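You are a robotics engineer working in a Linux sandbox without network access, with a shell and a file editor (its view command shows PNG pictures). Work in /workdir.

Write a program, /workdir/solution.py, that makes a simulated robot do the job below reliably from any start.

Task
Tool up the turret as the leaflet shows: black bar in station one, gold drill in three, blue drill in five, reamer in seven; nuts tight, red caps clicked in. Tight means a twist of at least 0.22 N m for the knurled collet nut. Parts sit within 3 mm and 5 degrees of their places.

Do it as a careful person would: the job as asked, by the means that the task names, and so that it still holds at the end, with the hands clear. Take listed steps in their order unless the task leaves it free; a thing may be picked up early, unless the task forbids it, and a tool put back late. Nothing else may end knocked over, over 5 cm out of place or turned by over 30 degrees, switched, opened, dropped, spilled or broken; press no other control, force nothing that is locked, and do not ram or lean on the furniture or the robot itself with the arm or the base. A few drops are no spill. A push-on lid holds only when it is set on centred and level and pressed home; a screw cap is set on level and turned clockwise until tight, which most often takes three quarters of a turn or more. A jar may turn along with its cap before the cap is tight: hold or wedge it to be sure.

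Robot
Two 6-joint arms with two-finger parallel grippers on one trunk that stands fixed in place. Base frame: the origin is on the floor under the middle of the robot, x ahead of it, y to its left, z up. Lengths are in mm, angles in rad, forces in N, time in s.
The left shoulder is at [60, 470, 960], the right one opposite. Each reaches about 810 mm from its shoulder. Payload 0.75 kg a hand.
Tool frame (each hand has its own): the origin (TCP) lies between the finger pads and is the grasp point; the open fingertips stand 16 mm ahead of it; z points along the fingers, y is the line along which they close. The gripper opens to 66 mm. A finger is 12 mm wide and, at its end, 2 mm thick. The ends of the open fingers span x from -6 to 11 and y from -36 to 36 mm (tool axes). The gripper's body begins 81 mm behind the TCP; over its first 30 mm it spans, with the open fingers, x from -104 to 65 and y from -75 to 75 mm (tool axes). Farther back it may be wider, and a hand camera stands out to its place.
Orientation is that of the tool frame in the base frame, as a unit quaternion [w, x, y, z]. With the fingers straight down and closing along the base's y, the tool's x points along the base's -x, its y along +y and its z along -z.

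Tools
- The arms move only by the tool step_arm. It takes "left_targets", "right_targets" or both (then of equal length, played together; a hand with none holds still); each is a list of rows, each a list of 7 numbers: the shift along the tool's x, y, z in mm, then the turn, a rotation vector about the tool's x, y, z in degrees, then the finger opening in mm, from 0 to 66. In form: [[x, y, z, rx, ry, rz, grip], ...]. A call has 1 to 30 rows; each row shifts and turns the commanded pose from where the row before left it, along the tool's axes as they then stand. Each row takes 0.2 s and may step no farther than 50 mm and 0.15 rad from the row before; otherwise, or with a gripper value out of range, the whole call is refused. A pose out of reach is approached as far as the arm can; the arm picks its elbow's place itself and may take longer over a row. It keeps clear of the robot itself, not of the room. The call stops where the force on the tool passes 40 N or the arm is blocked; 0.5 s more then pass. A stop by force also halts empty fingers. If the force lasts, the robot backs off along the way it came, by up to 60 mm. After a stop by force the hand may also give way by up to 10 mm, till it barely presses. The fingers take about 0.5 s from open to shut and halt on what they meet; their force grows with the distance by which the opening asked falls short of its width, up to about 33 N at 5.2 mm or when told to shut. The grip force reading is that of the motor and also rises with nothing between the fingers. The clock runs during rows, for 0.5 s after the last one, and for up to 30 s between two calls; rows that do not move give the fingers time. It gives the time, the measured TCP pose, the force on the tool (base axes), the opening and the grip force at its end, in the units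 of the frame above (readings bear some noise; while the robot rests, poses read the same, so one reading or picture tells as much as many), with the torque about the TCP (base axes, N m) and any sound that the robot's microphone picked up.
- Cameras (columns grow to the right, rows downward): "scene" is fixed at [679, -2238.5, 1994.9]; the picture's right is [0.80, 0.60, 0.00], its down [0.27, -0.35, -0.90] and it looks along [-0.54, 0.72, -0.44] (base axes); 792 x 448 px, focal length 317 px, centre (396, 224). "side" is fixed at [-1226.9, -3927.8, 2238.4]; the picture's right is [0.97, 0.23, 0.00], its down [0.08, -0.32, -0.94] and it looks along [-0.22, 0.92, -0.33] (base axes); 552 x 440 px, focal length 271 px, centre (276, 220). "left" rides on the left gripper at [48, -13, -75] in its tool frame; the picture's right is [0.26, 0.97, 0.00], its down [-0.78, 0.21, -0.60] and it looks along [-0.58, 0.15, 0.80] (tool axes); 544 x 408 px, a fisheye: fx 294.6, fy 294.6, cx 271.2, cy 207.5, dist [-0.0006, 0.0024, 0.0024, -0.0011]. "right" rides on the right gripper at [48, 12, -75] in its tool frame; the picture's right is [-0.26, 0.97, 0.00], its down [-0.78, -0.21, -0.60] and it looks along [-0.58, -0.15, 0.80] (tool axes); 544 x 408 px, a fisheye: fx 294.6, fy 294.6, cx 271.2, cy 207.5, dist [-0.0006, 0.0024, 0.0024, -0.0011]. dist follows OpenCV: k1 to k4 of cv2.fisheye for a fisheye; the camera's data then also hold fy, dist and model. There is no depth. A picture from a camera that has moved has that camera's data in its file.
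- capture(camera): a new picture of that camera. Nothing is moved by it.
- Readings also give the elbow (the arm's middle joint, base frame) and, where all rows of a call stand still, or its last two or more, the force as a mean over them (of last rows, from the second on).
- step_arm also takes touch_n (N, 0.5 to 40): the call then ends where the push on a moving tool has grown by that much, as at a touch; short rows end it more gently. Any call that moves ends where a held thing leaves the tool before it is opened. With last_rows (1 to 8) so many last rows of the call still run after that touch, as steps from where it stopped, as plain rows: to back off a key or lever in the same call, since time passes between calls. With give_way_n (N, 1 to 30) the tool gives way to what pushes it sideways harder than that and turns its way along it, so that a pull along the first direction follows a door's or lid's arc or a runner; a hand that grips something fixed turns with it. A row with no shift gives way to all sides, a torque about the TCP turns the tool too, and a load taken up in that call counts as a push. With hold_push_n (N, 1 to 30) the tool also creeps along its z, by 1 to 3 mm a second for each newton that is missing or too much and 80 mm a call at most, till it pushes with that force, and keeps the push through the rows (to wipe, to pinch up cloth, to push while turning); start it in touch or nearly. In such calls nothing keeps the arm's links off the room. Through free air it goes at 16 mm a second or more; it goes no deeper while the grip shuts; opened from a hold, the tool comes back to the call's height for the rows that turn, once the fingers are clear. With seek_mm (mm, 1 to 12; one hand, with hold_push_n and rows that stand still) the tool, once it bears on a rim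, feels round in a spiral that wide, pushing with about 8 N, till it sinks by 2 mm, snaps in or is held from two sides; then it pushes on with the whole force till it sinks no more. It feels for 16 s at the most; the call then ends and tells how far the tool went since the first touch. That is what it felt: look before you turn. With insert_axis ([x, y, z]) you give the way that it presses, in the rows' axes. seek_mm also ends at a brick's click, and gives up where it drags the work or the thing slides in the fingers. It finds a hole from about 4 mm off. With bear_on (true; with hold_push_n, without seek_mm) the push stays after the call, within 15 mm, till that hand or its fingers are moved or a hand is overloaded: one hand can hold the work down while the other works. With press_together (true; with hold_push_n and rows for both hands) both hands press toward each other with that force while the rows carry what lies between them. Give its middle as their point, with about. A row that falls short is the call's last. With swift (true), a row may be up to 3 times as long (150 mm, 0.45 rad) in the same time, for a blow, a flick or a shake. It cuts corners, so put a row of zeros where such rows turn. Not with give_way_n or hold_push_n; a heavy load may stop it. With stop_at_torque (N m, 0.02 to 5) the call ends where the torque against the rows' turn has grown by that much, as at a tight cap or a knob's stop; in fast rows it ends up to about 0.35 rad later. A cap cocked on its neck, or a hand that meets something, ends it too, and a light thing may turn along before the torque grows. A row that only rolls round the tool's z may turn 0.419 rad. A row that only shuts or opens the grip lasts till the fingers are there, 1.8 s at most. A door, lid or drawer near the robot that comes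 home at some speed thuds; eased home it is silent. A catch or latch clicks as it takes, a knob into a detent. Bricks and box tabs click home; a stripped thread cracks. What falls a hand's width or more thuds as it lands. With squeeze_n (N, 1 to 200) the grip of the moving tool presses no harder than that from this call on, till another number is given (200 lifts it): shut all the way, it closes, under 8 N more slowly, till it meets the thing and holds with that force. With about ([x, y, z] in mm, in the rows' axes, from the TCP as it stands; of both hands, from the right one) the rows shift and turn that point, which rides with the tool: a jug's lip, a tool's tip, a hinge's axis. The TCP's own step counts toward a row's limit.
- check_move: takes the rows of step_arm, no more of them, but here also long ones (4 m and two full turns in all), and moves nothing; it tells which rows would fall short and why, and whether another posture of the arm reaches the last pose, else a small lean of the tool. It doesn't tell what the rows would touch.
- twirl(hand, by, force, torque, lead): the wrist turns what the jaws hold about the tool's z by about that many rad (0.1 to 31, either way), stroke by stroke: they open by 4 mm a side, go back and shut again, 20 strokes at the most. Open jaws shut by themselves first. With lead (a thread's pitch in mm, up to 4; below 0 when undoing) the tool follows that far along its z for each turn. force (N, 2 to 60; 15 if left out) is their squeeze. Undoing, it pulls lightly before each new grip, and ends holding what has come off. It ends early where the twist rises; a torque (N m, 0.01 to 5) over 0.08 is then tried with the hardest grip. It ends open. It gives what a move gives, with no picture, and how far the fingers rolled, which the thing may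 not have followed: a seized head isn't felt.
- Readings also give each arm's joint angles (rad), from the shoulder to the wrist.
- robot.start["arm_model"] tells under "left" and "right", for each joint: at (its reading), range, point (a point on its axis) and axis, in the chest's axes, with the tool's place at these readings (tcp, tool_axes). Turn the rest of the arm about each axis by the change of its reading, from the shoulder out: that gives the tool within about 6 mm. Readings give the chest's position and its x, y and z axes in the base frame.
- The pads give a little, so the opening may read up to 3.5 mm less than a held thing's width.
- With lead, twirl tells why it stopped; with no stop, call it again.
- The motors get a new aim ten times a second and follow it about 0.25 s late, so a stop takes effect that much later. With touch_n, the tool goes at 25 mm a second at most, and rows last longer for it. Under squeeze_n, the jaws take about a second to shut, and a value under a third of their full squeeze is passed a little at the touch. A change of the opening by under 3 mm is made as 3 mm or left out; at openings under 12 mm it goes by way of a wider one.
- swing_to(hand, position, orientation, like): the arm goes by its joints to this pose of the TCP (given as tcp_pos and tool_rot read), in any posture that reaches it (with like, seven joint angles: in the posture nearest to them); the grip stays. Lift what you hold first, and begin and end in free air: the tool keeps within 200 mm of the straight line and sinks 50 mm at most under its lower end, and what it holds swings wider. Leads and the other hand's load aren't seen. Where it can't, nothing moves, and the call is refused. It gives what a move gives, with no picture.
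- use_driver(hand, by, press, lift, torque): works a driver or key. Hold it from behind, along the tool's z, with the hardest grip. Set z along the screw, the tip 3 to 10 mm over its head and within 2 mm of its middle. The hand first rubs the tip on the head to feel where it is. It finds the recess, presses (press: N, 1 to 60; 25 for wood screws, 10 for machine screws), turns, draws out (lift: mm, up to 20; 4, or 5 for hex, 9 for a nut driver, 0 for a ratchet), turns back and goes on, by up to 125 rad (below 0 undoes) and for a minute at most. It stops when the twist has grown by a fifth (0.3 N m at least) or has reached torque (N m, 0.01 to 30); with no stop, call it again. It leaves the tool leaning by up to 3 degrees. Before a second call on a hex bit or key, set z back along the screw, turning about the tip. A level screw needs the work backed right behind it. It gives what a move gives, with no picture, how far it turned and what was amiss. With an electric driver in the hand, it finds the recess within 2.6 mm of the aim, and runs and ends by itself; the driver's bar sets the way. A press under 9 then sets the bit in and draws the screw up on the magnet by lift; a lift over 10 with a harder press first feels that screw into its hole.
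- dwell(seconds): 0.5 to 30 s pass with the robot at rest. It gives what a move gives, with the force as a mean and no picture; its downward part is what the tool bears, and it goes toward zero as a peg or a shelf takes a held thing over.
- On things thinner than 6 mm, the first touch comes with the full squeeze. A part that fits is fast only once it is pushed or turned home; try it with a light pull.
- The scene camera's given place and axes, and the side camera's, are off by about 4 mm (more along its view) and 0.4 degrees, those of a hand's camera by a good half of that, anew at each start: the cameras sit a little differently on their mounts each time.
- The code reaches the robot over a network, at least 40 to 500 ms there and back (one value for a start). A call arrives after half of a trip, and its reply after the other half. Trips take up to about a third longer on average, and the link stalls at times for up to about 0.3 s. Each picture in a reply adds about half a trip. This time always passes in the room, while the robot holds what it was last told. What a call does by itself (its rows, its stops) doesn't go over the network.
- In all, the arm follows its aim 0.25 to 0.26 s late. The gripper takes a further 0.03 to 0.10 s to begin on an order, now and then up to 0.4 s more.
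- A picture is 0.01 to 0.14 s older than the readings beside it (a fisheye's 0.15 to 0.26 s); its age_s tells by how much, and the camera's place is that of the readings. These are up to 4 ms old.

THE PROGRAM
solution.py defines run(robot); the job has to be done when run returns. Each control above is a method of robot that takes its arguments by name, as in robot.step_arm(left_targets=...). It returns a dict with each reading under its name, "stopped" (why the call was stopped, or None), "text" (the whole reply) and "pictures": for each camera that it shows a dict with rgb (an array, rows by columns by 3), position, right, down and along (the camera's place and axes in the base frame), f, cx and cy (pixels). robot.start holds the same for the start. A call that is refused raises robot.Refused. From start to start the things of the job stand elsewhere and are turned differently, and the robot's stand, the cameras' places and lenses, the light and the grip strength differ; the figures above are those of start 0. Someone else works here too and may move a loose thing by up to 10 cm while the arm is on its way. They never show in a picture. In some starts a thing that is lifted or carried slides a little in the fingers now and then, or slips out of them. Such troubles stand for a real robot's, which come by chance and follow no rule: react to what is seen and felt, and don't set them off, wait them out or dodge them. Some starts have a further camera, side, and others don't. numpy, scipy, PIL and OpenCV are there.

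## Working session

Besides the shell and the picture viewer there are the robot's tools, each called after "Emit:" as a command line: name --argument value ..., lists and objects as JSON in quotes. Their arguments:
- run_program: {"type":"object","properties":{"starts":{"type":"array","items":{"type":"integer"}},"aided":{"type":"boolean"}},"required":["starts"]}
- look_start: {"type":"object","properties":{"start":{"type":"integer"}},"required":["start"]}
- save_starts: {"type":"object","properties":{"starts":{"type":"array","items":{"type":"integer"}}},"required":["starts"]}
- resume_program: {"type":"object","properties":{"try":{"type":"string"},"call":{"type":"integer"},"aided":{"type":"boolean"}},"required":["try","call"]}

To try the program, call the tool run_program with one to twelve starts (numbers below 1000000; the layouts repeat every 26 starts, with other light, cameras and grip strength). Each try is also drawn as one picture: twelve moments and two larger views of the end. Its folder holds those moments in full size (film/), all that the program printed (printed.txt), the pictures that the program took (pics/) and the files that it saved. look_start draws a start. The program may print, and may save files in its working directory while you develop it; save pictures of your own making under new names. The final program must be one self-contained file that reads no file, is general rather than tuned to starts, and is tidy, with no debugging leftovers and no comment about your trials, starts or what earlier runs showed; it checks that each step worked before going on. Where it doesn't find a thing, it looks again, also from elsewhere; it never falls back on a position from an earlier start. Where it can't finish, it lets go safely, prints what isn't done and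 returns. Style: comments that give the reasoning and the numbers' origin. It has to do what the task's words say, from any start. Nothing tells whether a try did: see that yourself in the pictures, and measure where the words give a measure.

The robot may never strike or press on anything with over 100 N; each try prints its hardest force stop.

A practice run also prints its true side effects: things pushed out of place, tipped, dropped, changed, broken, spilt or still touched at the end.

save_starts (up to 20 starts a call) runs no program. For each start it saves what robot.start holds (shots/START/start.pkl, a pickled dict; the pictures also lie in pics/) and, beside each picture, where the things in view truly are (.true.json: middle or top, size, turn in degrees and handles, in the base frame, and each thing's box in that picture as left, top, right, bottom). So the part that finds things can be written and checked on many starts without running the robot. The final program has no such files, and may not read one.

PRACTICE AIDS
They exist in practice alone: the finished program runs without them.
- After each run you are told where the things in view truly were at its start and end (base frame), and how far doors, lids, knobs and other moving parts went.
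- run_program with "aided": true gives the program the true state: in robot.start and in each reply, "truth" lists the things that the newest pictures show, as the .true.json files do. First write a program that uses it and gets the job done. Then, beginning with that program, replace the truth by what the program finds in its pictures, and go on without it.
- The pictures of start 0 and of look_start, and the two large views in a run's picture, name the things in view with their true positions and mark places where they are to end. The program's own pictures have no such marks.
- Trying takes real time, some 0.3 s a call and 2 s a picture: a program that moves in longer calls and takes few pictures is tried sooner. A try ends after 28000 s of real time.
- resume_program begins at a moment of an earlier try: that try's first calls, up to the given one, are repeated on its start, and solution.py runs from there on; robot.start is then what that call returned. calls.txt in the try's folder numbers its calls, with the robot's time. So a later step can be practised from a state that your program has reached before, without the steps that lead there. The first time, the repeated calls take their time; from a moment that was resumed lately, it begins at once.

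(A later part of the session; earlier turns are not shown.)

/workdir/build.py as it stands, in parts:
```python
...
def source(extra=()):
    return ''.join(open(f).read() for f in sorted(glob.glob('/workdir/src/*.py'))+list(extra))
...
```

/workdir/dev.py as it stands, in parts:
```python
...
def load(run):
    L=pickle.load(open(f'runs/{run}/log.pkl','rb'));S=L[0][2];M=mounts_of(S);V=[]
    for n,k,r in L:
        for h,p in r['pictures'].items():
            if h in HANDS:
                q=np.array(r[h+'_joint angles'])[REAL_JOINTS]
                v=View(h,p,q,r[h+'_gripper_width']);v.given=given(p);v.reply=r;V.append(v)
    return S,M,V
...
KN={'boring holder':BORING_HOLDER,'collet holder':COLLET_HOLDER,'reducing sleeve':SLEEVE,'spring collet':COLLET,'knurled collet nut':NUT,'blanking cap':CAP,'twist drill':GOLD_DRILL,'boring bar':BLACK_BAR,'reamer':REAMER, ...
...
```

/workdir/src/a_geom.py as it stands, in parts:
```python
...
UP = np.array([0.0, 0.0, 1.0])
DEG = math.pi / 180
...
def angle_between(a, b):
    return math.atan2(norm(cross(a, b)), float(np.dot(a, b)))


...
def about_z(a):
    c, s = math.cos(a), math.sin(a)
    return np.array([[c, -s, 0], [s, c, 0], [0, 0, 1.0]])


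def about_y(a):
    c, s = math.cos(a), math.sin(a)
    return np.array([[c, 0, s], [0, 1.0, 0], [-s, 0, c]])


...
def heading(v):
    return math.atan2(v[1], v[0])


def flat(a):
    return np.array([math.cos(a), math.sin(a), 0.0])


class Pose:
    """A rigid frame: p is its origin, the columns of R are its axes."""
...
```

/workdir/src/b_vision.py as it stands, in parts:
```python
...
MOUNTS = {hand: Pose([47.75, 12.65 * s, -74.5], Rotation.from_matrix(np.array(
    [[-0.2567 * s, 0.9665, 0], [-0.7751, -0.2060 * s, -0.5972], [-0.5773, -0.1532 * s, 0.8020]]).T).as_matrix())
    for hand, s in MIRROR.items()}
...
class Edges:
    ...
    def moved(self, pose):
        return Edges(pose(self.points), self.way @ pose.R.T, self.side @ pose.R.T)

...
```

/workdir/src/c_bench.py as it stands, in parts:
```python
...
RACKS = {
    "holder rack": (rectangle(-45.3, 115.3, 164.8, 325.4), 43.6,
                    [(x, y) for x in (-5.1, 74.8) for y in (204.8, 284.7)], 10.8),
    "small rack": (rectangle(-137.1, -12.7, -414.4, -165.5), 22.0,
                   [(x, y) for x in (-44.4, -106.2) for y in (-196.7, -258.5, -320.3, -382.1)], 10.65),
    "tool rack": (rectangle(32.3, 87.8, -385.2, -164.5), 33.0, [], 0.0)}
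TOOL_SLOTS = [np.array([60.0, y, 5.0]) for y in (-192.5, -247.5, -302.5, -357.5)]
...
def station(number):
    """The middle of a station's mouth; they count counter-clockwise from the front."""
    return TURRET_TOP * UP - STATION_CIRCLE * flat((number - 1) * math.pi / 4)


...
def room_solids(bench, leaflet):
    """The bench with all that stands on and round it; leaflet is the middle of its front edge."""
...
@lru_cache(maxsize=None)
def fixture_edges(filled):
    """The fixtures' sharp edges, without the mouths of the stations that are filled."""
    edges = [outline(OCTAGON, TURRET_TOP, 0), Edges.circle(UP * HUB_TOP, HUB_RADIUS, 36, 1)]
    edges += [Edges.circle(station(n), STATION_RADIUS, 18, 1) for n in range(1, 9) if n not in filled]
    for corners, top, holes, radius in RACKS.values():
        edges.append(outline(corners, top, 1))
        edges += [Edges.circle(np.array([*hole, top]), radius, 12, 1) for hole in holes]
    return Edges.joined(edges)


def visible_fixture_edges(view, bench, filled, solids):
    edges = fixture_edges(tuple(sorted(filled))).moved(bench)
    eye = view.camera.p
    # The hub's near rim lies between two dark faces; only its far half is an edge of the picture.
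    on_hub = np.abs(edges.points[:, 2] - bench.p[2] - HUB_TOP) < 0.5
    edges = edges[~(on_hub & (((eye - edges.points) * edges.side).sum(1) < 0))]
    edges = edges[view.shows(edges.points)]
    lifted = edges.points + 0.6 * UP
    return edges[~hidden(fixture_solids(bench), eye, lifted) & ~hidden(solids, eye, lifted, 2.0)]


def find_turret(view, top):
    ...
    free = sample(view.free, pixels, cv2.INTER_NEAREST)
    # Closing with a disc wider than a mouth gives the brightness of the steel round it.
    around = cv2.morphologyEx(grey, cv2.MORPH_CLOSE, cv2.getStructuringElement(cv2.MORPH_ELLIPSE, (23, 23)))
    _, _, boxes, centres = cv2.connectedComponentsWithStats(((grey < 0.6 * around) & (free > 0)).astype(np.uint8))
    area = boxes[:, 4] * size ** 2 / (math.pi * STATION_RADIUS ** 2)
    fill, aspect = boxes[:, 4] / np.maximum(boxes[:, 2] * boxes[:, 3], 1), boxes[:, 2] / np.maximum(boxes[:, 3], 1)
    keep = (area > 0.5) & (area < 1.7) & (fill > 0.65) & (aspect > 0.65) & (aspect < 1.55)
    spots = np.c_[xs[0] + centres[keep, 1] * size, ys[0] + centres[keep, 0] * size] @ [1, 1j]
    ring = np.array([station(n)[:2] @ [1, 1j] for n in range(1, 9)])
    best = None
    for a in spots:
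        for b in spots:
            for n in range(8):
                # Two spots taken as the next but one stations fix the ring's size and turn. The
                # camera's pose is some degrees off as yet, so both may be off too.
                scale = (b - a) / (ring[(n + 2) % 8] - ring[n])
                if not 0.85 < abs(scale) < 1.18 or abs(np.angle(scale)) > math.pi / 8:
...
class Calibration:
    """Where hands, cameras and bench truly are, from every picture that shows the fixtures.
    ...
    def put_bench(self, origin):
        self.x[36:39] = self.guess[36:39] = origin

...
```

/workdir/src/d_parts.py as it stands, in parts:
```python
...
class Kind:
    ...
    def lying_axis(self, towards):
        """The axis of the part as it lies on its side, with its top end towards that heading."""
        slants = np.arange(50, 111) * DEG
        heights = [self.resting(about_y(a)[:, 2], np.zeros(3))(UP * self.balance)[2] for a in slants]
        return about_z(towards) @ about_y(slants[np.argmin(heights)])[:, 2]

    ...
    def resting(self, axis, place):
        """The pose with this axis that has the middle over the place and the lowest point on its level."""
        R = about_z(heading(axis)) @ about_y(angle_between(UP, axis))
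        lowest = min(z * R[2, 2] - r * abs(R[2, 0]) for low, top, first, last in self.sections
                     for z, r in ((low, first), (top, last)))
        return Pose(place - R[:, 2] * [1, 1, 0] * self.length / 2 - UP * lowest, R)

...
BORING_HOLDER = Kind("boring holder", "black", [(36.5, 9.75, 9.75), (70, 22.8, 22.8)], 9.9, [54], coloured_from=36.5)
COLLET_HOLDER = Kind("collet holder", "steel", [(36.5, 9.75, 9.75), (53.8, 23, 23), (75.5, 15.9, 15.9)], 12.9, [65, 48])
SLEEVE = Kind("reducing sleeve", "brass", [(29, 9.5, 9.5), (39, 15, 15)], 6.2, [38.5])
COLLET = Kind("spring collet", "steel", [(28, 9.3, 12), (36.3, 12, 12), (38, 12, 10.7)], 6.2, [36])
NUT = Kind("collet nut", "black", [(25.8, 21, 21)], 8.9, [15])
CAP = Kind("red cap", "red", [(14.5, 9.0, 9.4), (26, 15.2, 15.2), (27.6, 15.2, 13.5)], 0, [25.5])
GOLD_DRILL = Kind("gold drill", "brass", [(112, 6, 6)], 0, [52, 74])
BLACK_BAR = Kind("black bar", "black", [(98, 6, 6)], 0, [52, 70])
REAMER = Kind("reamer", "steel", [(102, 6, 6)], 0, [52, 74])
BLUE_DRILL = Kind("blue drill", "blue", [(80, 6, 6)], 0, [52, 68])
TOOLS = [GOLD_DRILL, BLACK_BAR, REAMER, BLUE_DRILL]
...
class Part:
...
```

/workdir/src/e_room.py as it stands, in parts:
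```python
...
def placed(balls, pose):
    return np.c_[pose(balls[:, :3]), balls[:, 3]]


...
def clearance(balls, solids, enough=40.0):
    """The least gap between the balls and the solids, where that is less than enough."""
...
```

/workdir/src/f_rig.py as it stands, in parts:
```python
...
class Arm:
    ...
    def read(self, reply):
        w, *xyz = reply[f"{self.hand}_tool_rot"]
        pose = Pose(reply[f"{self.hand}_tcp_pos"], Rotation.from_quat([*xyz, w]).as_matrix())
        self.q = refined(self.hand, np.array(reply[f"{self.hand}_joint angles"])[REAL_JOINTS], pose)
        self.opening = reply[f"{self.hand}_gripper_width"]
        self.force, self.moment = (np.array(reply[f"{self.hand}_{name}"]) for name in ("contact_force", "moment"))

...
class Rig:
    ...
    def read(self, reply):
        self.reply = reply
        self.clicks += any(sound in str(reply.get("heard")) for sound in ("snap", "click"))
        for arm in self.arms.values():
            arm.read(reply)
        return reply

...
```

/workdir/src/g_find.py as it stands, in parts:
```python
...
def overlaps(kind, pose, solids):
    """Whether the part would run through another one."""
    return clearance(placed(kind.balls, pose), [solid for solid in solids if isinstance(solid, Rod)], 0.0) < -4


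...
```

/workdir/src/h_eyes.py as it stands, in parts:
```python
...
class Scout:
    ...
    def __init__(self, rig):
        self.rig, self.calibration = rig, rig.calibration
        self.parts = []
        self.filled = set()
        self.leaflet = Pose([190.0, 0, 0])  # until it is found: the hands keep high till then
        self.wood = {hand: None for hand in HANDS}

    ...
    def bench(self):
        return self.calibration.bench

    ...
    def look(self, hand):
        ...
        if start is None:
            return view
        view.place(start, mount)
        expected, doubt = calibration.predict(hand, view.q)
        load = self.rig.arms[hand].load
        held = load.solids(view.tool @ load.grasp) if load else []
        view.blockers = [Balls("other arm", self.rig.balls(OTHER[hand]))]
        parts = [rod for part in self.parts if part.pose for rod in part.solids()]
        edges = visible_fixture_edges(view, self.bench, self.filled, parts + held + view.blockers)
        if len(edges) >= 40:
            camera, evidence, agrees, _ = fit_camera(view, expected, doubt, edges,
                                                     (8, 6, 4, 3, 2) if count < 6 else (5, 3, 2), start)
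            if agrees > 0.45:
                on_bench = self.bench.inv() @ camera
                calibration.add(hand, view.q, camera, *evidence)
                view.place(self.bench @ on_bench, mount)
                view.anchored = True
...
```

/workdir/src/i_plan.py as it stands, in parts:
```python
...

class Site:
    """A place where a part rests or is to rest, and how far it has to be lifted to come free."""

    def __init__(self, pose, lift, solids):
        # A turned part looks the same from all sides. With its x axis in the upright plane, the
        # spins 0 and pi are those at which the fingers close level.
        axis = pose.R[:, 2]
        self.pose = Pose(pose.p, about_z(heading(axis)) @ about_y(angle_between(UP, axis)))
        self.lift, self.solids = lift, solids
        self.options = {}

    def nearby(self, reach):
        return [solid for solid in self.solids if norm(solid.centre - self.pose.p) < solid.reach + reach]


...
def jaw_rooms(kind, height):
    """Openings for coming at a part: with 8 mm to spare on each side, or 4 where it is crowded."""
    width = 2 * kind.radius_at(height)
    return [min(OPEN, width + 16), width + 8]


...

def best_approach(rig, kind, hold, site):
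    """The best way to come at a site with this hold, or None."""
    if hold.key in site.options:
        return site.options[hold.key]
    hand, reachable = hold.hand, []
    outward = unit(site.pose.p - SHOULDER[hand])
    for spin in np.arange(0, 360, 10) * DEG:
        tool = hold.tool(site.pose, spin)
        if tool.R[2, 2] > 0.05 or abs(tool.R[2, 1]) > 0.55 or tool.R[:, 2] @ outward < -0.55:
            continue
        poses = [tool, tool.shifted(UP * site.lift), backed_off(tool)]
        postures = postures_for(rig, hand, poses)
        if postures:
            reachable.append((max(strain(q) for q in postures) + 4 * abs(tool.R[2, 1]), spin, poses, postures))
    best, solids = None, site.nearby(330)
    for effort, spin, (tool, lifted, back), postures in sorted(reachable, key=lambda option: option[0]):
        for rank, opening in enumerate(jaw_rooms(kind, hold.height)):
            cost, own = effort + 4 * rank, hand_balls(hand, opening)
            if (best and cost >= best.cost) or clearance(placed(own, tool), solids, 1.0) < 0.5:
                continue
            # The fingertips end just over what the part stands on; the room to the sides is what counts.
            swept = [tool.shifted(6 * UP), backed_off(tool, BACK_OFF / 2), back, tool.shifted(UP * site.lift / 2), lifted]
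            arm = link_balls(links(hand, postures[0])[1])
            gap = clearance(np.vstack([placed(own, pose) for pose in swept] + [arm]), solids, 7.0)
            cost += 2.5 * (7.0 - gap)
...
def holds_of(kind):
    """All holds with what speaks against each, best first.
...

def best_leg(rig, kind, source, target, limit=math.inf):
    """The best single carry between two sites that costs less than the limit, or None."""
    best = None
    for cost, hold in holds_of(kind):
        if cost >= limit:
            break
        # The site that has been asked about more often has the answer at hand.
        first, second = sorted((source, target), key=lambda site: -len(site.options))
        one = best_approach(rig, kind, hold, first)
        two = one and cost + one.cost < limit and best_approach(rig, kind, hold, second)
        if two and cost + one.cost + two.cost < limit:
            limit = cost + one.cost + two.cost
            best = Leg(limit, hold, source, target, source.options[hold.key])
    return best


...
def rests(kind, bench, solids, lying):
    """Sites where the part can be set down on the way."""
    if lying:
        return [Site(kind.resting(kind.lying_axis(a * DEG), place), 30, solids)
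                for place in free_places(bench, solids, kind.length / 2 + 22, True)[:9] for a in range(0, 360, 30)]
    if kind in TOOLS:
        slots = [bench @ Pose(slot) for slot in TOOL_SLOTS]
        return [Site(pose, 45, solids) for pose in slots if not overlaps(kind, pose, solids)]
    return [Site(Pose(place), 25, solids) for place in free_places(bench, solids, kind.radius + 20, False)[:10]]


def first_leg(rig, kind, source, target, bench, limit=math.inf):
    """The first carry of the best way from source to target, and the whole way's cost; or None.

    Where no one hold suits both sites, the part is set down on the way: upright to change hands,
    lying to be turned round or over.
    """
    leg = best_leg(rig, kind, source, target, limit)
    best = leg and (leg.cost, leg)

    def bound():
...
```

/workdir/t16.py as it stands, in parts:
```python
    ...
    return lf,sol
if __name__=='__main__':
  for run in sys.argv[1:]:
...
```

```bash
cd /workdir && cat exhead.py ex11.py; echo ------; cat ex9.py; echo -----; cat exnut.py
```

```text
def run(robot):
    robot=Spy(robot);rig=Rig(robot);sc=Scout(rig);cal=rig.calibration
    def rep(tag,h,goal=None):
        r=rig.reply;a=rig.arms[h]
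        log('  %-8s'%tag,'t%.0f'%r['time'],'' if goal is None else rig.tool(h)(PAD)-goal(PAD),'F',a.force,'M',r[h+'_moment'],'w',a.opening,r[h+'_grip_force'],extra(r))
    def move(kind,near,target,depth,push,mode):
        part=min((p for p in sc.parts if p.kind is kind and p.pose),key=lambda p:norm(p.pose.p[:2]-near))
        sol=sc.solids([part]);src=Site(part.pose,45 if kind.radius<7 else 25,sol);dst=Site(target,depth+14,sol)
        c,hold,s0,s1=best_carry(rig,kind,src,dst,np.arange(0,81,10)*DEG);h=hold.hand;arm=rig.arms[h]
        log(kind.name,h,'lean',round(hold.lean/DEG),'spins',round(s0/DEG),round(s1/DEG),'cost %.1f'%c)
        sc.park(OTHER[h])
        G=hold.tool(part.pose,s0);arm.grip=jaw_room(kind,hold.height)
        sc.travel(h,cal.joints(h,backed_off(G)),rest=2);v=sc.look(h);log('  view',v.index,v.anchored)
        rig.glide(h,backed_off(G,8),rest=1);rep('near',h,backed_off(G,8))
        rig.settle(h,G,PAD);rep('at',h,G)
        rig.set_grip(h,0);rep('shut',h,G)
        T=rig.tool(h);part.grasp=T.inv()@part.pose;part.grasp.p[1]-=part.grasp(UP*hold.height)[1];part.pose=None;arm.load=part
        rig.glide(h,T.shifted(UP*src.lift),rest=2);rep('lifted',h,T.shifted(UP*src.lift))
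        P=hold.tool(target,s1);inhand=P@part.grasp;P=P.shifted(target.p-inhand.p)
        H=P.shifted(UP*(depth+12));sc.travel(h,cal.joints(h,H),rest=2)
        v=sc.look(h);SAVED[-1]['held']=(kind.name,part.grasp.p,part.grasp.R);log('  view',v.index,v.anchored,truth_near(robot,sc,kind,(v.tool@part.grasp)(UP*kind.length/2)))
        N=P.shifted(UP*(depth+4));m=rig.settle(h,N,part.grasp.p);rep('over',h,N)
        ax=[float(a) for a in -rig.tool(h).R[2]]
        if mode=='seek':
            rig.send(h,[arm.row()]*5,hold_push_n=push,seek_mm=4,insert_axis=ax);rep('seek',h,P)
        else:
            rig.glide(h,P.shifted(-UP*3),5,rest=1,touch_n=push);rep('line',h,P)
        v=sc.look(h);log('  view',v.index,v.anchored,truth_near(robot,sc,kind,target(UP*kind.length/2)))
        rig.set_grip(h,jaw_room(kind,hold.height));rep('open',h,P)
        arm.load=None;part.pose=target
        rig.glide(h,backed_off(rig.tool(h)),rest=2)
        v=sc.look(h);log('  view',v.index,v.anchored,truth_near(robot,sc,kind,target(UP*kind.length/2)))
    def tr(tag,p):
        T=robot.calls[-1][2].get('truth') or [];p=sc.bench.inv()(p)+robot.O
        log('   ',tag,[(t['name'][-8:],np.array(t['centre'])-p,t['yaw'],t['tilt'],{a:b for a,b in t.items() if a not in('name','centre','yaw','tilt','foot_top_z','size','box')}) for t in T if norm((t['centre']-p)[:2])<15])
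    try:
        L='left';lh=Hold(L,40*DEG,46);holder=st(7,-36);sl=heading(target.p-SHOULDER[L])-35*DEG
        rig.glide(h,backed_off(rig.tool(h),60))
        G=lh.tool(holder,sl);rig.arms[L].grip=64
        sc.travel(L,cal.joints(L,backed_off(G,60)),rest=1);rig.glide(L,backed_off(G,8));rig.settle(L,G,PAD,tries=4);rig.set_grip(L,0);rep('held',L,G)
        v=sc.look(L);log(yaws())
        A=hold.tool(target,mid+45*DEG)
        rig.follow(h,[cal.joints(h,backed_off(A,60))]);rig.glide(h,A);rig.settle(h,A,PAD,tries=3);rep('at',h,A)
        rig.set_grip(h,0,squeeze_n=200)
        rows=arm.rows(arc(mid+45*DEG,mid-45*DEG,step=3))
        for k in range(0,len(rows),2):
            s=rig.send(h,rows[k:k+2]);rep('turn',h,hold.tool(target,heading(rig.tool(h).R[:,2])))
            t=twist(h),twist(L);v=sc.look(h)
            log('      spin %.1f twist %.2f %.2f'%((heading(rig.tool(h).R[:,2])-mid)/DEG,*t),yaws(),'left',rig.tool(L)(PAD)-G(PAD))
            if s: break
        rig.set_grip(h,54);v=sc.look(h);log(yaws())
        rig.set_grip(L,64);v=sc.look(h);log(yaws())
    finally:
        save_views()
------
    try:
        h='right';arm=rig.arms[h];arm.grip=54
        rig.glide(h,rig.tool(h).shifted(UP*110),rest=1);arm.grip=66
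        rig.follow(h,[raised(h,arm.q,100)])
        sc.filled.add(7)
        sc.find_bench();robot.O=np.array([445,-80,740.])
        def st(n,z): return sc.bench@Pose(station(n)+UP*z)
        sc.parts=[Part(COLLET_HOLDER,st(7,-36)),Part(REAMER,st(7,14)),Part(NUT,st(7,33))]
        target=st(7,33);hold=Hold(h,30*DEG,15);mid=heading(target.p-SHOULDER[h])
        A=hold.tool(target,mid+40*DEG);arm.grip=54
        sc.travel(h,cal.joints(h,backed_off(A,60)));rig.glide(h,A)
        def arc(a,b,dz=0):
            n=math.ceil(abs(a-b)/(5*DEG)+1e-6);return [cal.joints(h,hold.tool(target,a+(b-a)*i/n).shifted(UP*dz*i/n)) for i in range(1,n+1)]
        def yaws():
            T=robot.calls[-1][2].get('truth') or [];p=sc.bench.inv()(target.p)+robot.O
            d={t['name']:t for t in T if norm((t['centre']-p)[:2])<15}
            try: a,b=d['collet holder'],d['knurled collet nut'];return 'holder %.0f nut %.0f rel %.0f z %.0f'%(a['yaw'],b['yaw'],(a['yaw']-b['yaw'])%360,b['centre'][2])
            except KeyError: return d.keys()
        for k in range(10):
            now=heading(rig.tool(h).R[:,2])
            rig.follow(h,arc(now,mid+40*DEG),rest=1);rig.settle(h,A,PAD,tries=2)
            rig.set_grip(h,0,squeeze_n=15)
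            B=hold.tool(target,mid-40*DEG)
            rig.follow(h,arc(mid+40*DEG,mid-40*DEG,-1),rest=1);rep('turned',h,B)
            rig.set_grip(h,54);v=sc.look(h);log(yaws())
        dump_state(robot,sc,'nut')
    finally:
        save_views()
-----
    load_state(robot,sc,'/workdir/runs/017_start0/state_nut.pkl')
    h='right';arm=rig.arms[h]
    def st(n,z): return sc.bench@Pose(station(n)+UP*z)
    target=st(7,30);hold=Hold(h,30*DEG,15);mid=heading(target.p-SHOULDER[h])
    def arc(a,b,dz=0,z0=0,hold=hold,step=5):
        n=math.ceil(abs(a-b)/(step*DEG)+1e-6);return [cal.joints(hold.hand,hold.tool(target,a+(b-a)*i/n).shifted(UP*(z0+dz*i/n))) for i in range(1,n+1)]
    def yaws():
        T=robot.calls[-1][2].get('truth') or [];p=sc.bench.inv()(target.p)+robot.O
        d={t['name']:t for t in T if norm((t['centre']-p)[:2])<15}
        try: a,b=d['collet holder'],d['knurled collet nut'];return 'holder %.0f nut %.0f rel %.0f z %.0f tilt %d'%(a['yaw'],b['yaw'],(a['yaw']-b['yaw'])%360,b['centre'][2],a['tilt'])
        except KeyError: return d.keys()
    def twist(h):
        r=rig.reply;M=np.array(r[h+'_moment'])+cross((rig.tool(h).p-target.p)/1000,rig.arms[h].force);return M[2]
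```

```bash
cd /workdir && time python3 t16.py 021_start1 021_start2 021_start24 021_start3
```

```text
021_start1 leaflet [ 2.67 -1.4 ] 0.5 10s
   18 19s reamer 0.72 e1.3 t0/0 | blue dri 0.62 e0.8 t0/0 | gold dri 0.58 e0.8 t0/0 | black ba 0.56 e1.3 t0/0 | collet h 0.66 e1.1 t0/0 | boring h 0.83 e0.6 t1/0 | red cap 0.72 e0.7 t0/0 | collet n 0.73 e1.2 t0/0 | reducing 0.80 e1.0 t0/0 | spring c 0.70 e1.6 t0/0 | red cap 0.74 e1.0 t2/0 | reducing 0.78 e0.6 t0/0 | collet n 0.76 e0.7 t1/0 | boring h 0.76 e0.5 t0/0 | red cap 0.75 e0.5 t2/0 | spring c 0.71 e0.8 t1/0 | red cap 0.71 e0.5 t3/0 | collet h 0.61 e1.0 t90/90
021_start2 leaflet [ 4.47 -1.53] -0.5 10s
   18 19s reamer 0.80 e1.3 t0/0 | black ba 0.77 e1.2 t0/0 | blue dri 0.66 e0.5 t0/0 | gold dri 0.61 e1.1 t0/0 | red cap 0.77 e0.6 t0/0 | reducing 0.84 e0.7 t0/0 | collet n 0.67 e0.4 t0/0 | collet h 0.66 e0.7 t0/0 | reducing 0.81 e0.4 t0/0 | red cap 0.77 e1.1 t1/0 | boring h 0.82 e0.3 t1/0 | collet h 0.72 e1.2 t0/0 | spring c 0.72 e0.7 t0/0 | collet n 0.66 e0.6 t1/0 | red cap 0.75 e0.6 t0/0 | boring h 0.86 e0.4 t0/0 | spring c 0.73 e0.9 t1/0 | red cap 0.78 e0.5 t67/68
021_start24 leaflet [ 3.47 -0.47] 0.5 11s
   18 21s reamer 0.75 e1.2 t0/0 | black ba 0.66 e1.2 t0/0 | blue dri 0.58 e0.2 t0/0 | gold dri 0.56 e1.0 t0/0 | boring h 0.78 e1.0 t1/0 | collet h 0.68 e0.9 t0/0 | reducing 0.81 e0.6 t1/0 | reducing 0.80 e0.4 t0/0 | red cap 0.70 e0.4 t0/0 | red cap 0.77 e0.8 t1/0 | red cap 0.76 e0.8 t0/0 | collet h 0.76 e0.3 t1/0 | collet n 0.73 e1.2 t1/0 | collet n 0.75 e0.6 t1/0 | red cap 0.77 e0.8 t1/0 | spring c 0.74 e0.8 t1/0 | spring c 0.64 e1.0 t2/0 | boring h 0.76 e0.9 t151/152
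021_start3 leaflet [3.31 0.1 ] -1.0 11s
   18 18s reamer 0.79 e1.0 t0/0 | black ba 0.68 e1.4 t0/0 | blue dri 0.56 e1.0 t0/0 | gold dri 0.51 e0.8 t0/0 | collet h 0.73 e0.4 t0/0 | reducing 0.79 e0.5 t2/0 | collet n 0.84 e0.3 t1/0 | collet n 0.75 e1.9 t0/0 | red cap 0.76 e0.6 t0/0 | red cap 0.77 e0.8 t1/0 | boring h 0.82 e0.4 t1/0 | spring c 0.72 e1.6 t0/0 | boring h 0.79 e0.8 t1/0 | spring c 0.68 e0.4 t0/0 | reducing 0.75 e0.7 t1/0 | red cap 0.72 e1.0 t1/0 | red cap 0.72 e1.2 t1/0 | collet h 0.77 e2.4 t1/0
real	1m18.258s
user	1m42.884s
sys	0m1.938s
```

```bash
cd /workdir && ls shots | tr '\n' ' '; ls shots/1 shots/1/pics; python3 -c "
import json,glob
T={}
for f in glob.glob('shots/1/pics/*.true.json'):
    d=json.load(open(f))
    for t in (d if isinstance(d,list) else d.get('things',d)): T[(t['name'],tuple(t['centre']))]=t
for t in T.values(): print({k:v for k,v in t.items() if k!='box'})
"; cat runs/020_start0/printed.txt | tail -30; ls runs/020_start0
```

```text
0 1 10 11 12 13 14 15 16 17 18 19 2 20 21 22 23 24 25 3 4 5 6 7 8 9 shots/1:
pics
start.pkl

shots/1/pics:
000_left.json
000_left.png
000_left.true.json
000_right.json
000_right.png
000_right.true.json
000_scene.json
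000_scene.png
000_scene.true.json
000_side.json
000_side.png
000_side.true.json
{'name': 'boring holder', 'centre': [335.0, 404.0, 775.0], 'size': [46.0, 46.0, 70.0], 'yaw': 148.0, 'tilt': 0, 'foot_top_z': [740.0, 810.0]}
{'name': 'reducing sleeve', 'centre': [320.0, 158.0, 759.0], 'size': [30.0, 30.0, 39.0], 'yaw': 31.0, 'tilt': 0, 'foot_top_z': [740.0, 779.0]}
{'name': 'boring holder', 'centre': [554.0, 149.0, 775.0], 'size': [46.0, 46.0, 70.0], 'yaw': 95.0, 'tilt': 0, 'foot_top_z': [740.0, 810.0]}
{'name': 'reducing sleeve', 'centre': [618.0, -342.0, 759.0], 'size': [30.0, 30.0, 39.0], 'yaw': -47.0, 'tilt': 0, 'foot_top_z': [740.0, 779.0]}
{'name': 'collet holder', 'centre': [321.0, 204.0, 763.0], 'size': [46.0, 46.0, 76.0], 'yaw': -90.0, 'tilt': 90, 'foot_top_z': [739.0, 787.0]}
{'name': 'spring collet', 'centre': [628.0, -267.0, 759.0], 'size': [24.0, 24.0, 38.0], 'yaw': -46.0, 'tilt': 0, 'foot_top_z': [740.0, 778.0]}
{'name': 'collet holder', 'centre': [644.0, 341.0, 778.0], 'size': [46.0, 46.0, 76.0], 'yaw': -71.0, 'tilt': 0, 'foot_top_z': [740.0, 816.0]}
{'name': 'spring collet', 'centre': [274.0, -158.0, 759.0], 'size': [24.0, 24.0, 38.0], 'yaw': 151.0, 'tilt': 0, 'foot_top_z': [740.0, 778.0]}
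{'name': 'twist drill', 'centre': [505.0, -173.0, 801.0], 'size': [12.0, 12.0, 112.0], 'yaw': -90.0, 'tilt': 0, 'foot_top_z': [745.0, 857.0]}
{'name': 'boring bar', 'centre': [505.0, -227.0, 794.0], 'size': [12.0, 12.0, 98.0], 'yaw': -90.0, 'tilt': 0, 'foot_top_z': [745.0, 843.0]}
{'name': 'knurled collet nut', 'centre': [536.0, 411.0, 753.0], 'size': [42.0, 42.0, 26.0], 'yaw': -13.0, 'tilt': 0, 'foot_top_z': [740.0, 766.0]}
{'name': 'knurled collet nut', 'centre': [296.0, 297.0, 753.0], 'size': [42.0, 42.0, 26.0], 'yaw': 178.0, 'tilt': 0, 'foot_top_z': [740.0, 766.0]}
{'name': 'blanking cap', 'centre': [340.0, -363.0, 762.0], 'size': [30.0, 30.0, 28.0], 'yaw': -127.0, 'tilt': 0, 'foot_top_z': [748.0, 776.0]}
{'name': 'blanking cap', 'centre': [444.0, -133.0, 754.0], 'size': [30.0, 30.0, 28.0], 'yaw': 153.0, 'tilt': 0, 'foot_top_z': [740.0, 768.0]}
{'name': 'blanking cap', 'centre': [271.0, -214.0, 754.0], 'size': [30.0, 30.0, 28.0], 'yaw': 0.0, 'tilt': 0, 'foot_top_z': [740.0, 768.0]}
{'name': 'blanking cap', 'centre': [567.0, -230.0, 754.0], 'size': [30.0, 30.0, 28.0], 'yaw': 27.0, 'tilt': 0, 'foot_top_z': [740.0, 768.0]}
calls.txt
film
film.png
log.txt
pics
printed.txt
solution.py
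views.pkl
```

```bash
cd /workdir && cp -r src bak/src_c3 && python3 - <<'E'
import re
def sub(f,a,b,n=1):
    s=open(f).read(); assert a in s,(f,a); open(f,'w').write(s.replace(a,b,n))
sub('src/c_bench.py','''def fixture_edges(filled):
    """The fixtures' sharp edges, without the mouths of the stations that are filled."""''','''def fixture_edges():''')
sub('src/c_bench.py',' for n in range(1, 9) if n not in filled]',' for n in range(1, 9)]')
sub('src/c_bench.py','def visible_fixture_edges(view, bench, filled, solids):\n    edges = fixture_edges(tuple(sorted(filled))).moved(bench)','def visible_fixture_edges(view, bench, solids):\n    edges = fixture_edges().moved(bench)')
sub('src/h_eyes.py','        self.filled = set()\n','')
sub('src/h_eyes.py','self.bench, self.filled, parts','self.bench, parts')
sub('src/i_plan.py','''class Site:
    """A place where a part rests or is to rest, and how far it has to be lifted to come free."""

    def __init__(self, pose, lift, solids):
        # A turned part looks the same from all sides. With its x axis in the upright plane, the
        # spins 0 and pi are those at which the fingers close level.
        axis = pose.R[:, 2]
        self.pose = Pose(pose.p, about_z(heading(axis)) @ about_y(angle_between(UP, axis)))
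        self.lift, self.solids = lift, solids
        self.options = {}
''','''class Mouth:
    """A narrow place on a part's way down: where its foot is then, and the part, if any, that forms it."""

    def __init__(self, point, part=None):
        self.point, self.part = point, part


def lift_to_clear(kind, pose, solids):
    """How far the part has to go up to be well clear of all round it; the arm sags by up to 10 mm."""
    balls = placed(kind.balls, pose)
    return 12.0 + next((up for up in range(10, 130, 5) if clearance(balls + [0, 0, up, 0], solids, 9.0) >= 9.0), 130)


class Site:
    """A place where a part rests or is to rest, and the mouths that it has to pass to get there."""

    def __init__(self, kind, pose, solids, mouths=()):
        # A turned part looks the same from all sides. With its x axis in the upright plane, the
        # spins 0 and pi are those at which the fingers close level.
        axis = pose.R[:, 2]
        self.pose = Pose(pose.p, about_z(heading(axis)) @ about_y(angle_between(UP, axis)))
        self.kind, self.solids, self.mouths = kind, solids, mouths
        self.options = {}

    @cached_property
    def lift(self):
        return lift_to_clear(self.kind, self.pose, self.solids)
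''')
s=open('src/i_plan.py').read()
s=s.replace('def best_approach(rig, kind, hold, site):','def best_approach(rig, hold, site):').replace('best_approach(rig, kind, hold,','best_approach(rig, hold,')
s=s.replace('enumerate(jaw_rooms(kind, hold.height))','enumerate(jaw_rooms(site.kind, hold.height))')
s=s.replace('def best_leg(rig, kind, source,','def best_leg(rig, source,').replace('best_leg(rig, kind, ','best_leg(rig, ')
s=s.replace('''    best = None
    for cost, hold in holds_of(kind):
        if cost >= limit:''','''    best = None
    for cost, hold in holds_of(source.kind):
        if cost >= limit:''')
s=s.replace('Site(kind.resting(kind.lying_axis(a * DEG), place), 30, solids)','Site(kind, kind.resting(kind.lying_axis(a * DEG), place), solids)')
s=s.replace('''        return [Site(pose, 45, solids) for pose in slots if not overlaps(kind, pose, solids)]''','''        depth = RACKS["tool rack"][1] - TOOL_SLOTS[0][2]
        return [Site(kind, pose, solids, [Mouth(pose(UP * depth))]) for pose in slots if not overlaps(kind, pose, solids)]''')
s=s.replace('Site(Pose(place), 25, solids)','Site(kind, Pose(place), solids)')
s=s.replace('def first_leg(rig, kind, source, target, bench, limit=math.inf):','def first_leg(rig, source, target, limit=math.inf):')
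s=s.replace('''    leg = best_leg(rig, source, target, limit)
    best = leg and''','''    kind, bench = source.kind, rig.calibration.bench
    leg = best_leg(rig, source, target, limit)
    best = leg and''')
s=s.replace('''The first carry of the best way from source to target, and the whole way's cost; or None.''','''The cost of the best way from source to target, and its first carry; or None.''')
open('src/i_plan.py','w').write(s)
E
cat > src/k_job.py <<'E'


# ------------------------------------------------------------------------------------ the job
class Step:
    """One part's place in the turret: how deep its foot goes into the station, or into an earlier part."""

    def __init__(self, kind, number, depth, into=None, over=None):
        self.kind, self.number, self.depth, self.into, self.over = kind, number, depth, into, over
        self.part = None
        self.done = False
        self.failures = 0
        self.shunned = []

    def __str__(self):
        return f"the {self.kind.name} of station {self.number}"

    def mouth(self, bench):
        if self.into:
            return Mouth(self.into.part.pose(UP * self.into.kind.length), self.into.part)
        return Mouth(bench(station(self.number)))

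    def pose(self, bench):
        return Pose(self.mouth(bench).point - UP * self.depth)

    def site(self, bench, solids):
        mouths = [self.mouth(bench)]
        if self.over:
            # The nut is narrowest at its top, which meets the tool's end when the foot is this far past it.
            mouths.insert(0, Mouth(self.over.part.pose(UP * (self.over.kind.length - 20)), self.over.part))
        return Site(self.kind, self.pose(bench), solids, mouths)


def leaflet_steps():
    """The steps in the leaflet's order. The depths are those of the parts' shanks and bores."""
    caps = [Step(CAP, number, 14.5) for number in (2, 4, 6, 8)]
    holders = [Step(COLLET_HOLDER, number, 36.5) for number in (7, 3)]
    collets = [Step(COLLET, holder.number, 25.0, holder) for holder in holders]
    tools = [Step(kind, collet.number, 38.0, collet) for kind, collet in zip((REAMER, GOLD_DRILL), collets)]
    nuts = [Step(NUT, holder.number, 3.0, holder, tool) for holder, tool in zip(holders, tools)]
    borers = [Step(BORING_HOLDER, number, 36.5) for number in (5, 1)]
    sleeves = [Step(SLEEVE, borer.number, 29.0, borer) for borer in borers]
    bars = [Step(kind, sleeve.number, 39.0, sleeve) for kind, sleeve in zip((BLUE_DRILL, BLACK_BAR), sleeves)]
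    return caps + holders + collets + tools + nuts + borers + sleeves + bars
E
cat > t20.py <<'E'
from dev import *
class FakeRig:
    def __init__(s,O): s.calibration=Calibration(MOUNTS); s.calibration.put_bench(O)
def layout(n):
    T={}
    for f in glob.glob(f'shots/{n}/pics/*.true.json'):
        d=json.load(open(f))
        for t in (d if isinstance(d,list) else d.get('things',d)): T[(t['name'],tuple(t['centre']))]=t
    T=list(T.values())
    d=[t for t in T if t['name']=='twist drill'][0]['centre']
    O=np.array([round((d[0]-60)/5)*5,round((d[1]+192.5)/10)*10,740.])
    parts=[]
    for t in T:
        k=KN.get(t['name'])
        if k is None: continue
        c=np.array(t['centre'])
        if t['tilt']<4: parts.append(Part(k,Pose([c[0],c[1],t['foot_top_z'][0]])))
        else:
            R=about_z((t['yaw']-90)*DEG)@about_y(t['tilt']*DEG)
            parts.append(Part(k,Pose(c-R[:,2]*k.length/2,R)))
    for k,s in zip(TOOLS,TOOL_SLOTS):
        if not any(p.kind is k for p in parts): parts.append(Part(k,Pose(O+s)))
    lf=[t for t in T if t['name']=='leaflet']
    if lf:
        a=(lf[0]['yaw']+90)*DEG;c=np.array(lf[0]['centre'])-O;c[2]=0
        lf=Pose(c-96.5*flat(a),about_z(a))
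    else: lf=Pose([230.,0,0])
    return O,parts,lf
if __name__=='__main__':
  for n in map(int,sys.argv[1:]):
    O,parts,lf=layout(n);rig=FakeRig(O);B=rig.calibration.bench;t0=time.time();out=[]
    def solids(wo=None): return room_solids(B,lf)+[r for p in parts if p is not wo for r in p.solids()]
    for st in leaflet_steps():
        tag='%s%d'%(st.kind.name.split()[0][:3]+st.kind.name.split()[-1][:1],st.number);legs=[]
        for it in range(4):
            best=None
            for p in parts:
                if p.kind is st.kind and not p.step:
                    tg=st.site(B,solids(p))
                    r=first_leg(rig,Site(p.kind,p.pose,solids(p)),tg,best[0] if best else math.inf)
                    if r: best=(*r,p,tg)
            if not best: break
            c,leg,p,tg=best;p.pose=leg.target.pose;legs.append('%s%d/%.0f'%(leg.hold.hand[0],round(leg.hold.lean/DEG),leg.cost))
            if leg.target is tg: break
        if not best or leg.target is not tg:
            legs.append('NONE' if any(p.kind is st.kind and not p.step for p in parts) else 'absent')
            p=next((p for p in parts if p.kind is st.kind and not p.step),None)
            if p is None: p=Part(st.kind,None);parts.append(p)
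            p.pose=st.pose(B)
        p.step=st;st.part=p
        out.append(tag+':'+'>'.join(legs))
    print(n,O[:2],'%.0fs'%(time.time()-t0),' '.join(out),flush=True)
E
(python3 t20.py 0 1 2 3 > /tmp/a.txt 2>&1 &) ; timeout 550 python3 t20.py 8 10 22 24; cat /tmp/a.txt
```

```text
8 [445. 120.] 8s redc2:r30/0 redc4:l30/1 redc6:l20/1 redc8:absent colh7:l30/1 colh3:l30/1 sprc7:l40/5 sprc3:r30/1 rear7:r70/11 gold3:r30/0 coln7:l30/1 coln3:l30/1 borh5:l20/1 borh1:l20/1 reds5:r30/1>l30/0 reds1:NONE blud5:r30/1>l-30/25 blab1:r30/1
10 [495.  20.] 2s redc2:l30/0 redc4:r30/0 redc6:absent redc8:absent colh7:l20/1 colh3:l40/2 sprc7:r50/4 sprc3:absent rear7:r50/3 gold3:r30/0 coln7:l30/1 coln3:l40/4 borh5:l30/4 borh1:l80/7 reds5:r40/11 reds1:NONE blud5:r40/6 blab1:r30/0
22 [495. -30.] 9s redc2:r30/1 redc4:r30/1 redc6:r10/2>l30/0 redc8:absent colh7:l30/0 colh3:l50/7 sprc7:r40/1 sprc3:r30/1 rear7:r40/1 gold3:r20/1 coln7:l30/0 coln3:l30/2>r20/1 borh5:l30/1>r30/3 borh1:l140/6>l30/1 reds5:r30/3 reds1:l30/0 blud5:r40/1 blab1:r20/1
24 [495.  20.] 8s redc2:l30/1 redc4:r30/0 redc6:r50/8 redc8:absent colh7:l20/1 colh3:r30/0 sprc7:l30/1 sprc3:r30/0 rear7:r50/3 gold3:r30/0 coln7:l30/1 coln3:l40/2 borh5:l50/10>l30/4 borh1:l-150/21>l40/2 reds5:r20/1>l40/2 reds1:r40/3 blud5:r40/6 blab1:r30/0
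0 [445. -80.] 2s redc2:r20/1 redc4:r20/1 redc6:absent redc8:absent colh7:l30/0 colh3:l50/6 sprc7:r30/0 sprc3:r30/1 rear7:r30/0 gold3:r30/1 coln7:r30/0 coln3:r20/1 borh5:r30/3 borh1:l30/0 reds5:r30/0 reds1:r30/1 blud5:r30/0 blab1:r30/1
1 [445.  20.] 2s redc2:r30/1 redc4:r30/0 redc6:r50/7 redc8:r30/4 colh7:l20/1 colh3:l30/1 sprc7:l30/1 sprc3:r20/1 rear7:r40/2 gold3:r20/1 coln7:l20/1 coln3:l40/1 borh5:l30/0 borh1:l20/1 reds5:l30/0 reds1:r20/1 blud5:r40/1 blab1:r30/1
2 [ 495. -130.] 3s redc2:r30/0 redc4:r50/5 redc6:absent redc8:absent colh7:l40/1 colh3:l40/5>r20/1 sprc7:r30/0 sprc3:r30/1 rear7:r30/0 gold3:r30/1 coln7:r30/0 coln3:NONE borh5:r30/0 borh1:l40/2 reds5:r30/0 reds1:r30/1 blud5:r30/0 blab1:r30/1
3 [545.  20.] 6s redc2:l30/1 redc4:r40/2 redc6:r30/1>l30/1 redc8:absent colh7:l30/0 colh3:l50/5 sprc7:r50/7 sprc3:r40/4 rear7:r60/8 gold3:r30/0 coln7:l30/0 coln3:l50/4 borh5:NONE borh1:r30/0 reds5:r30/0>l40/8 reds1:r50/18 blud5:NONE blab1:r30/0
```

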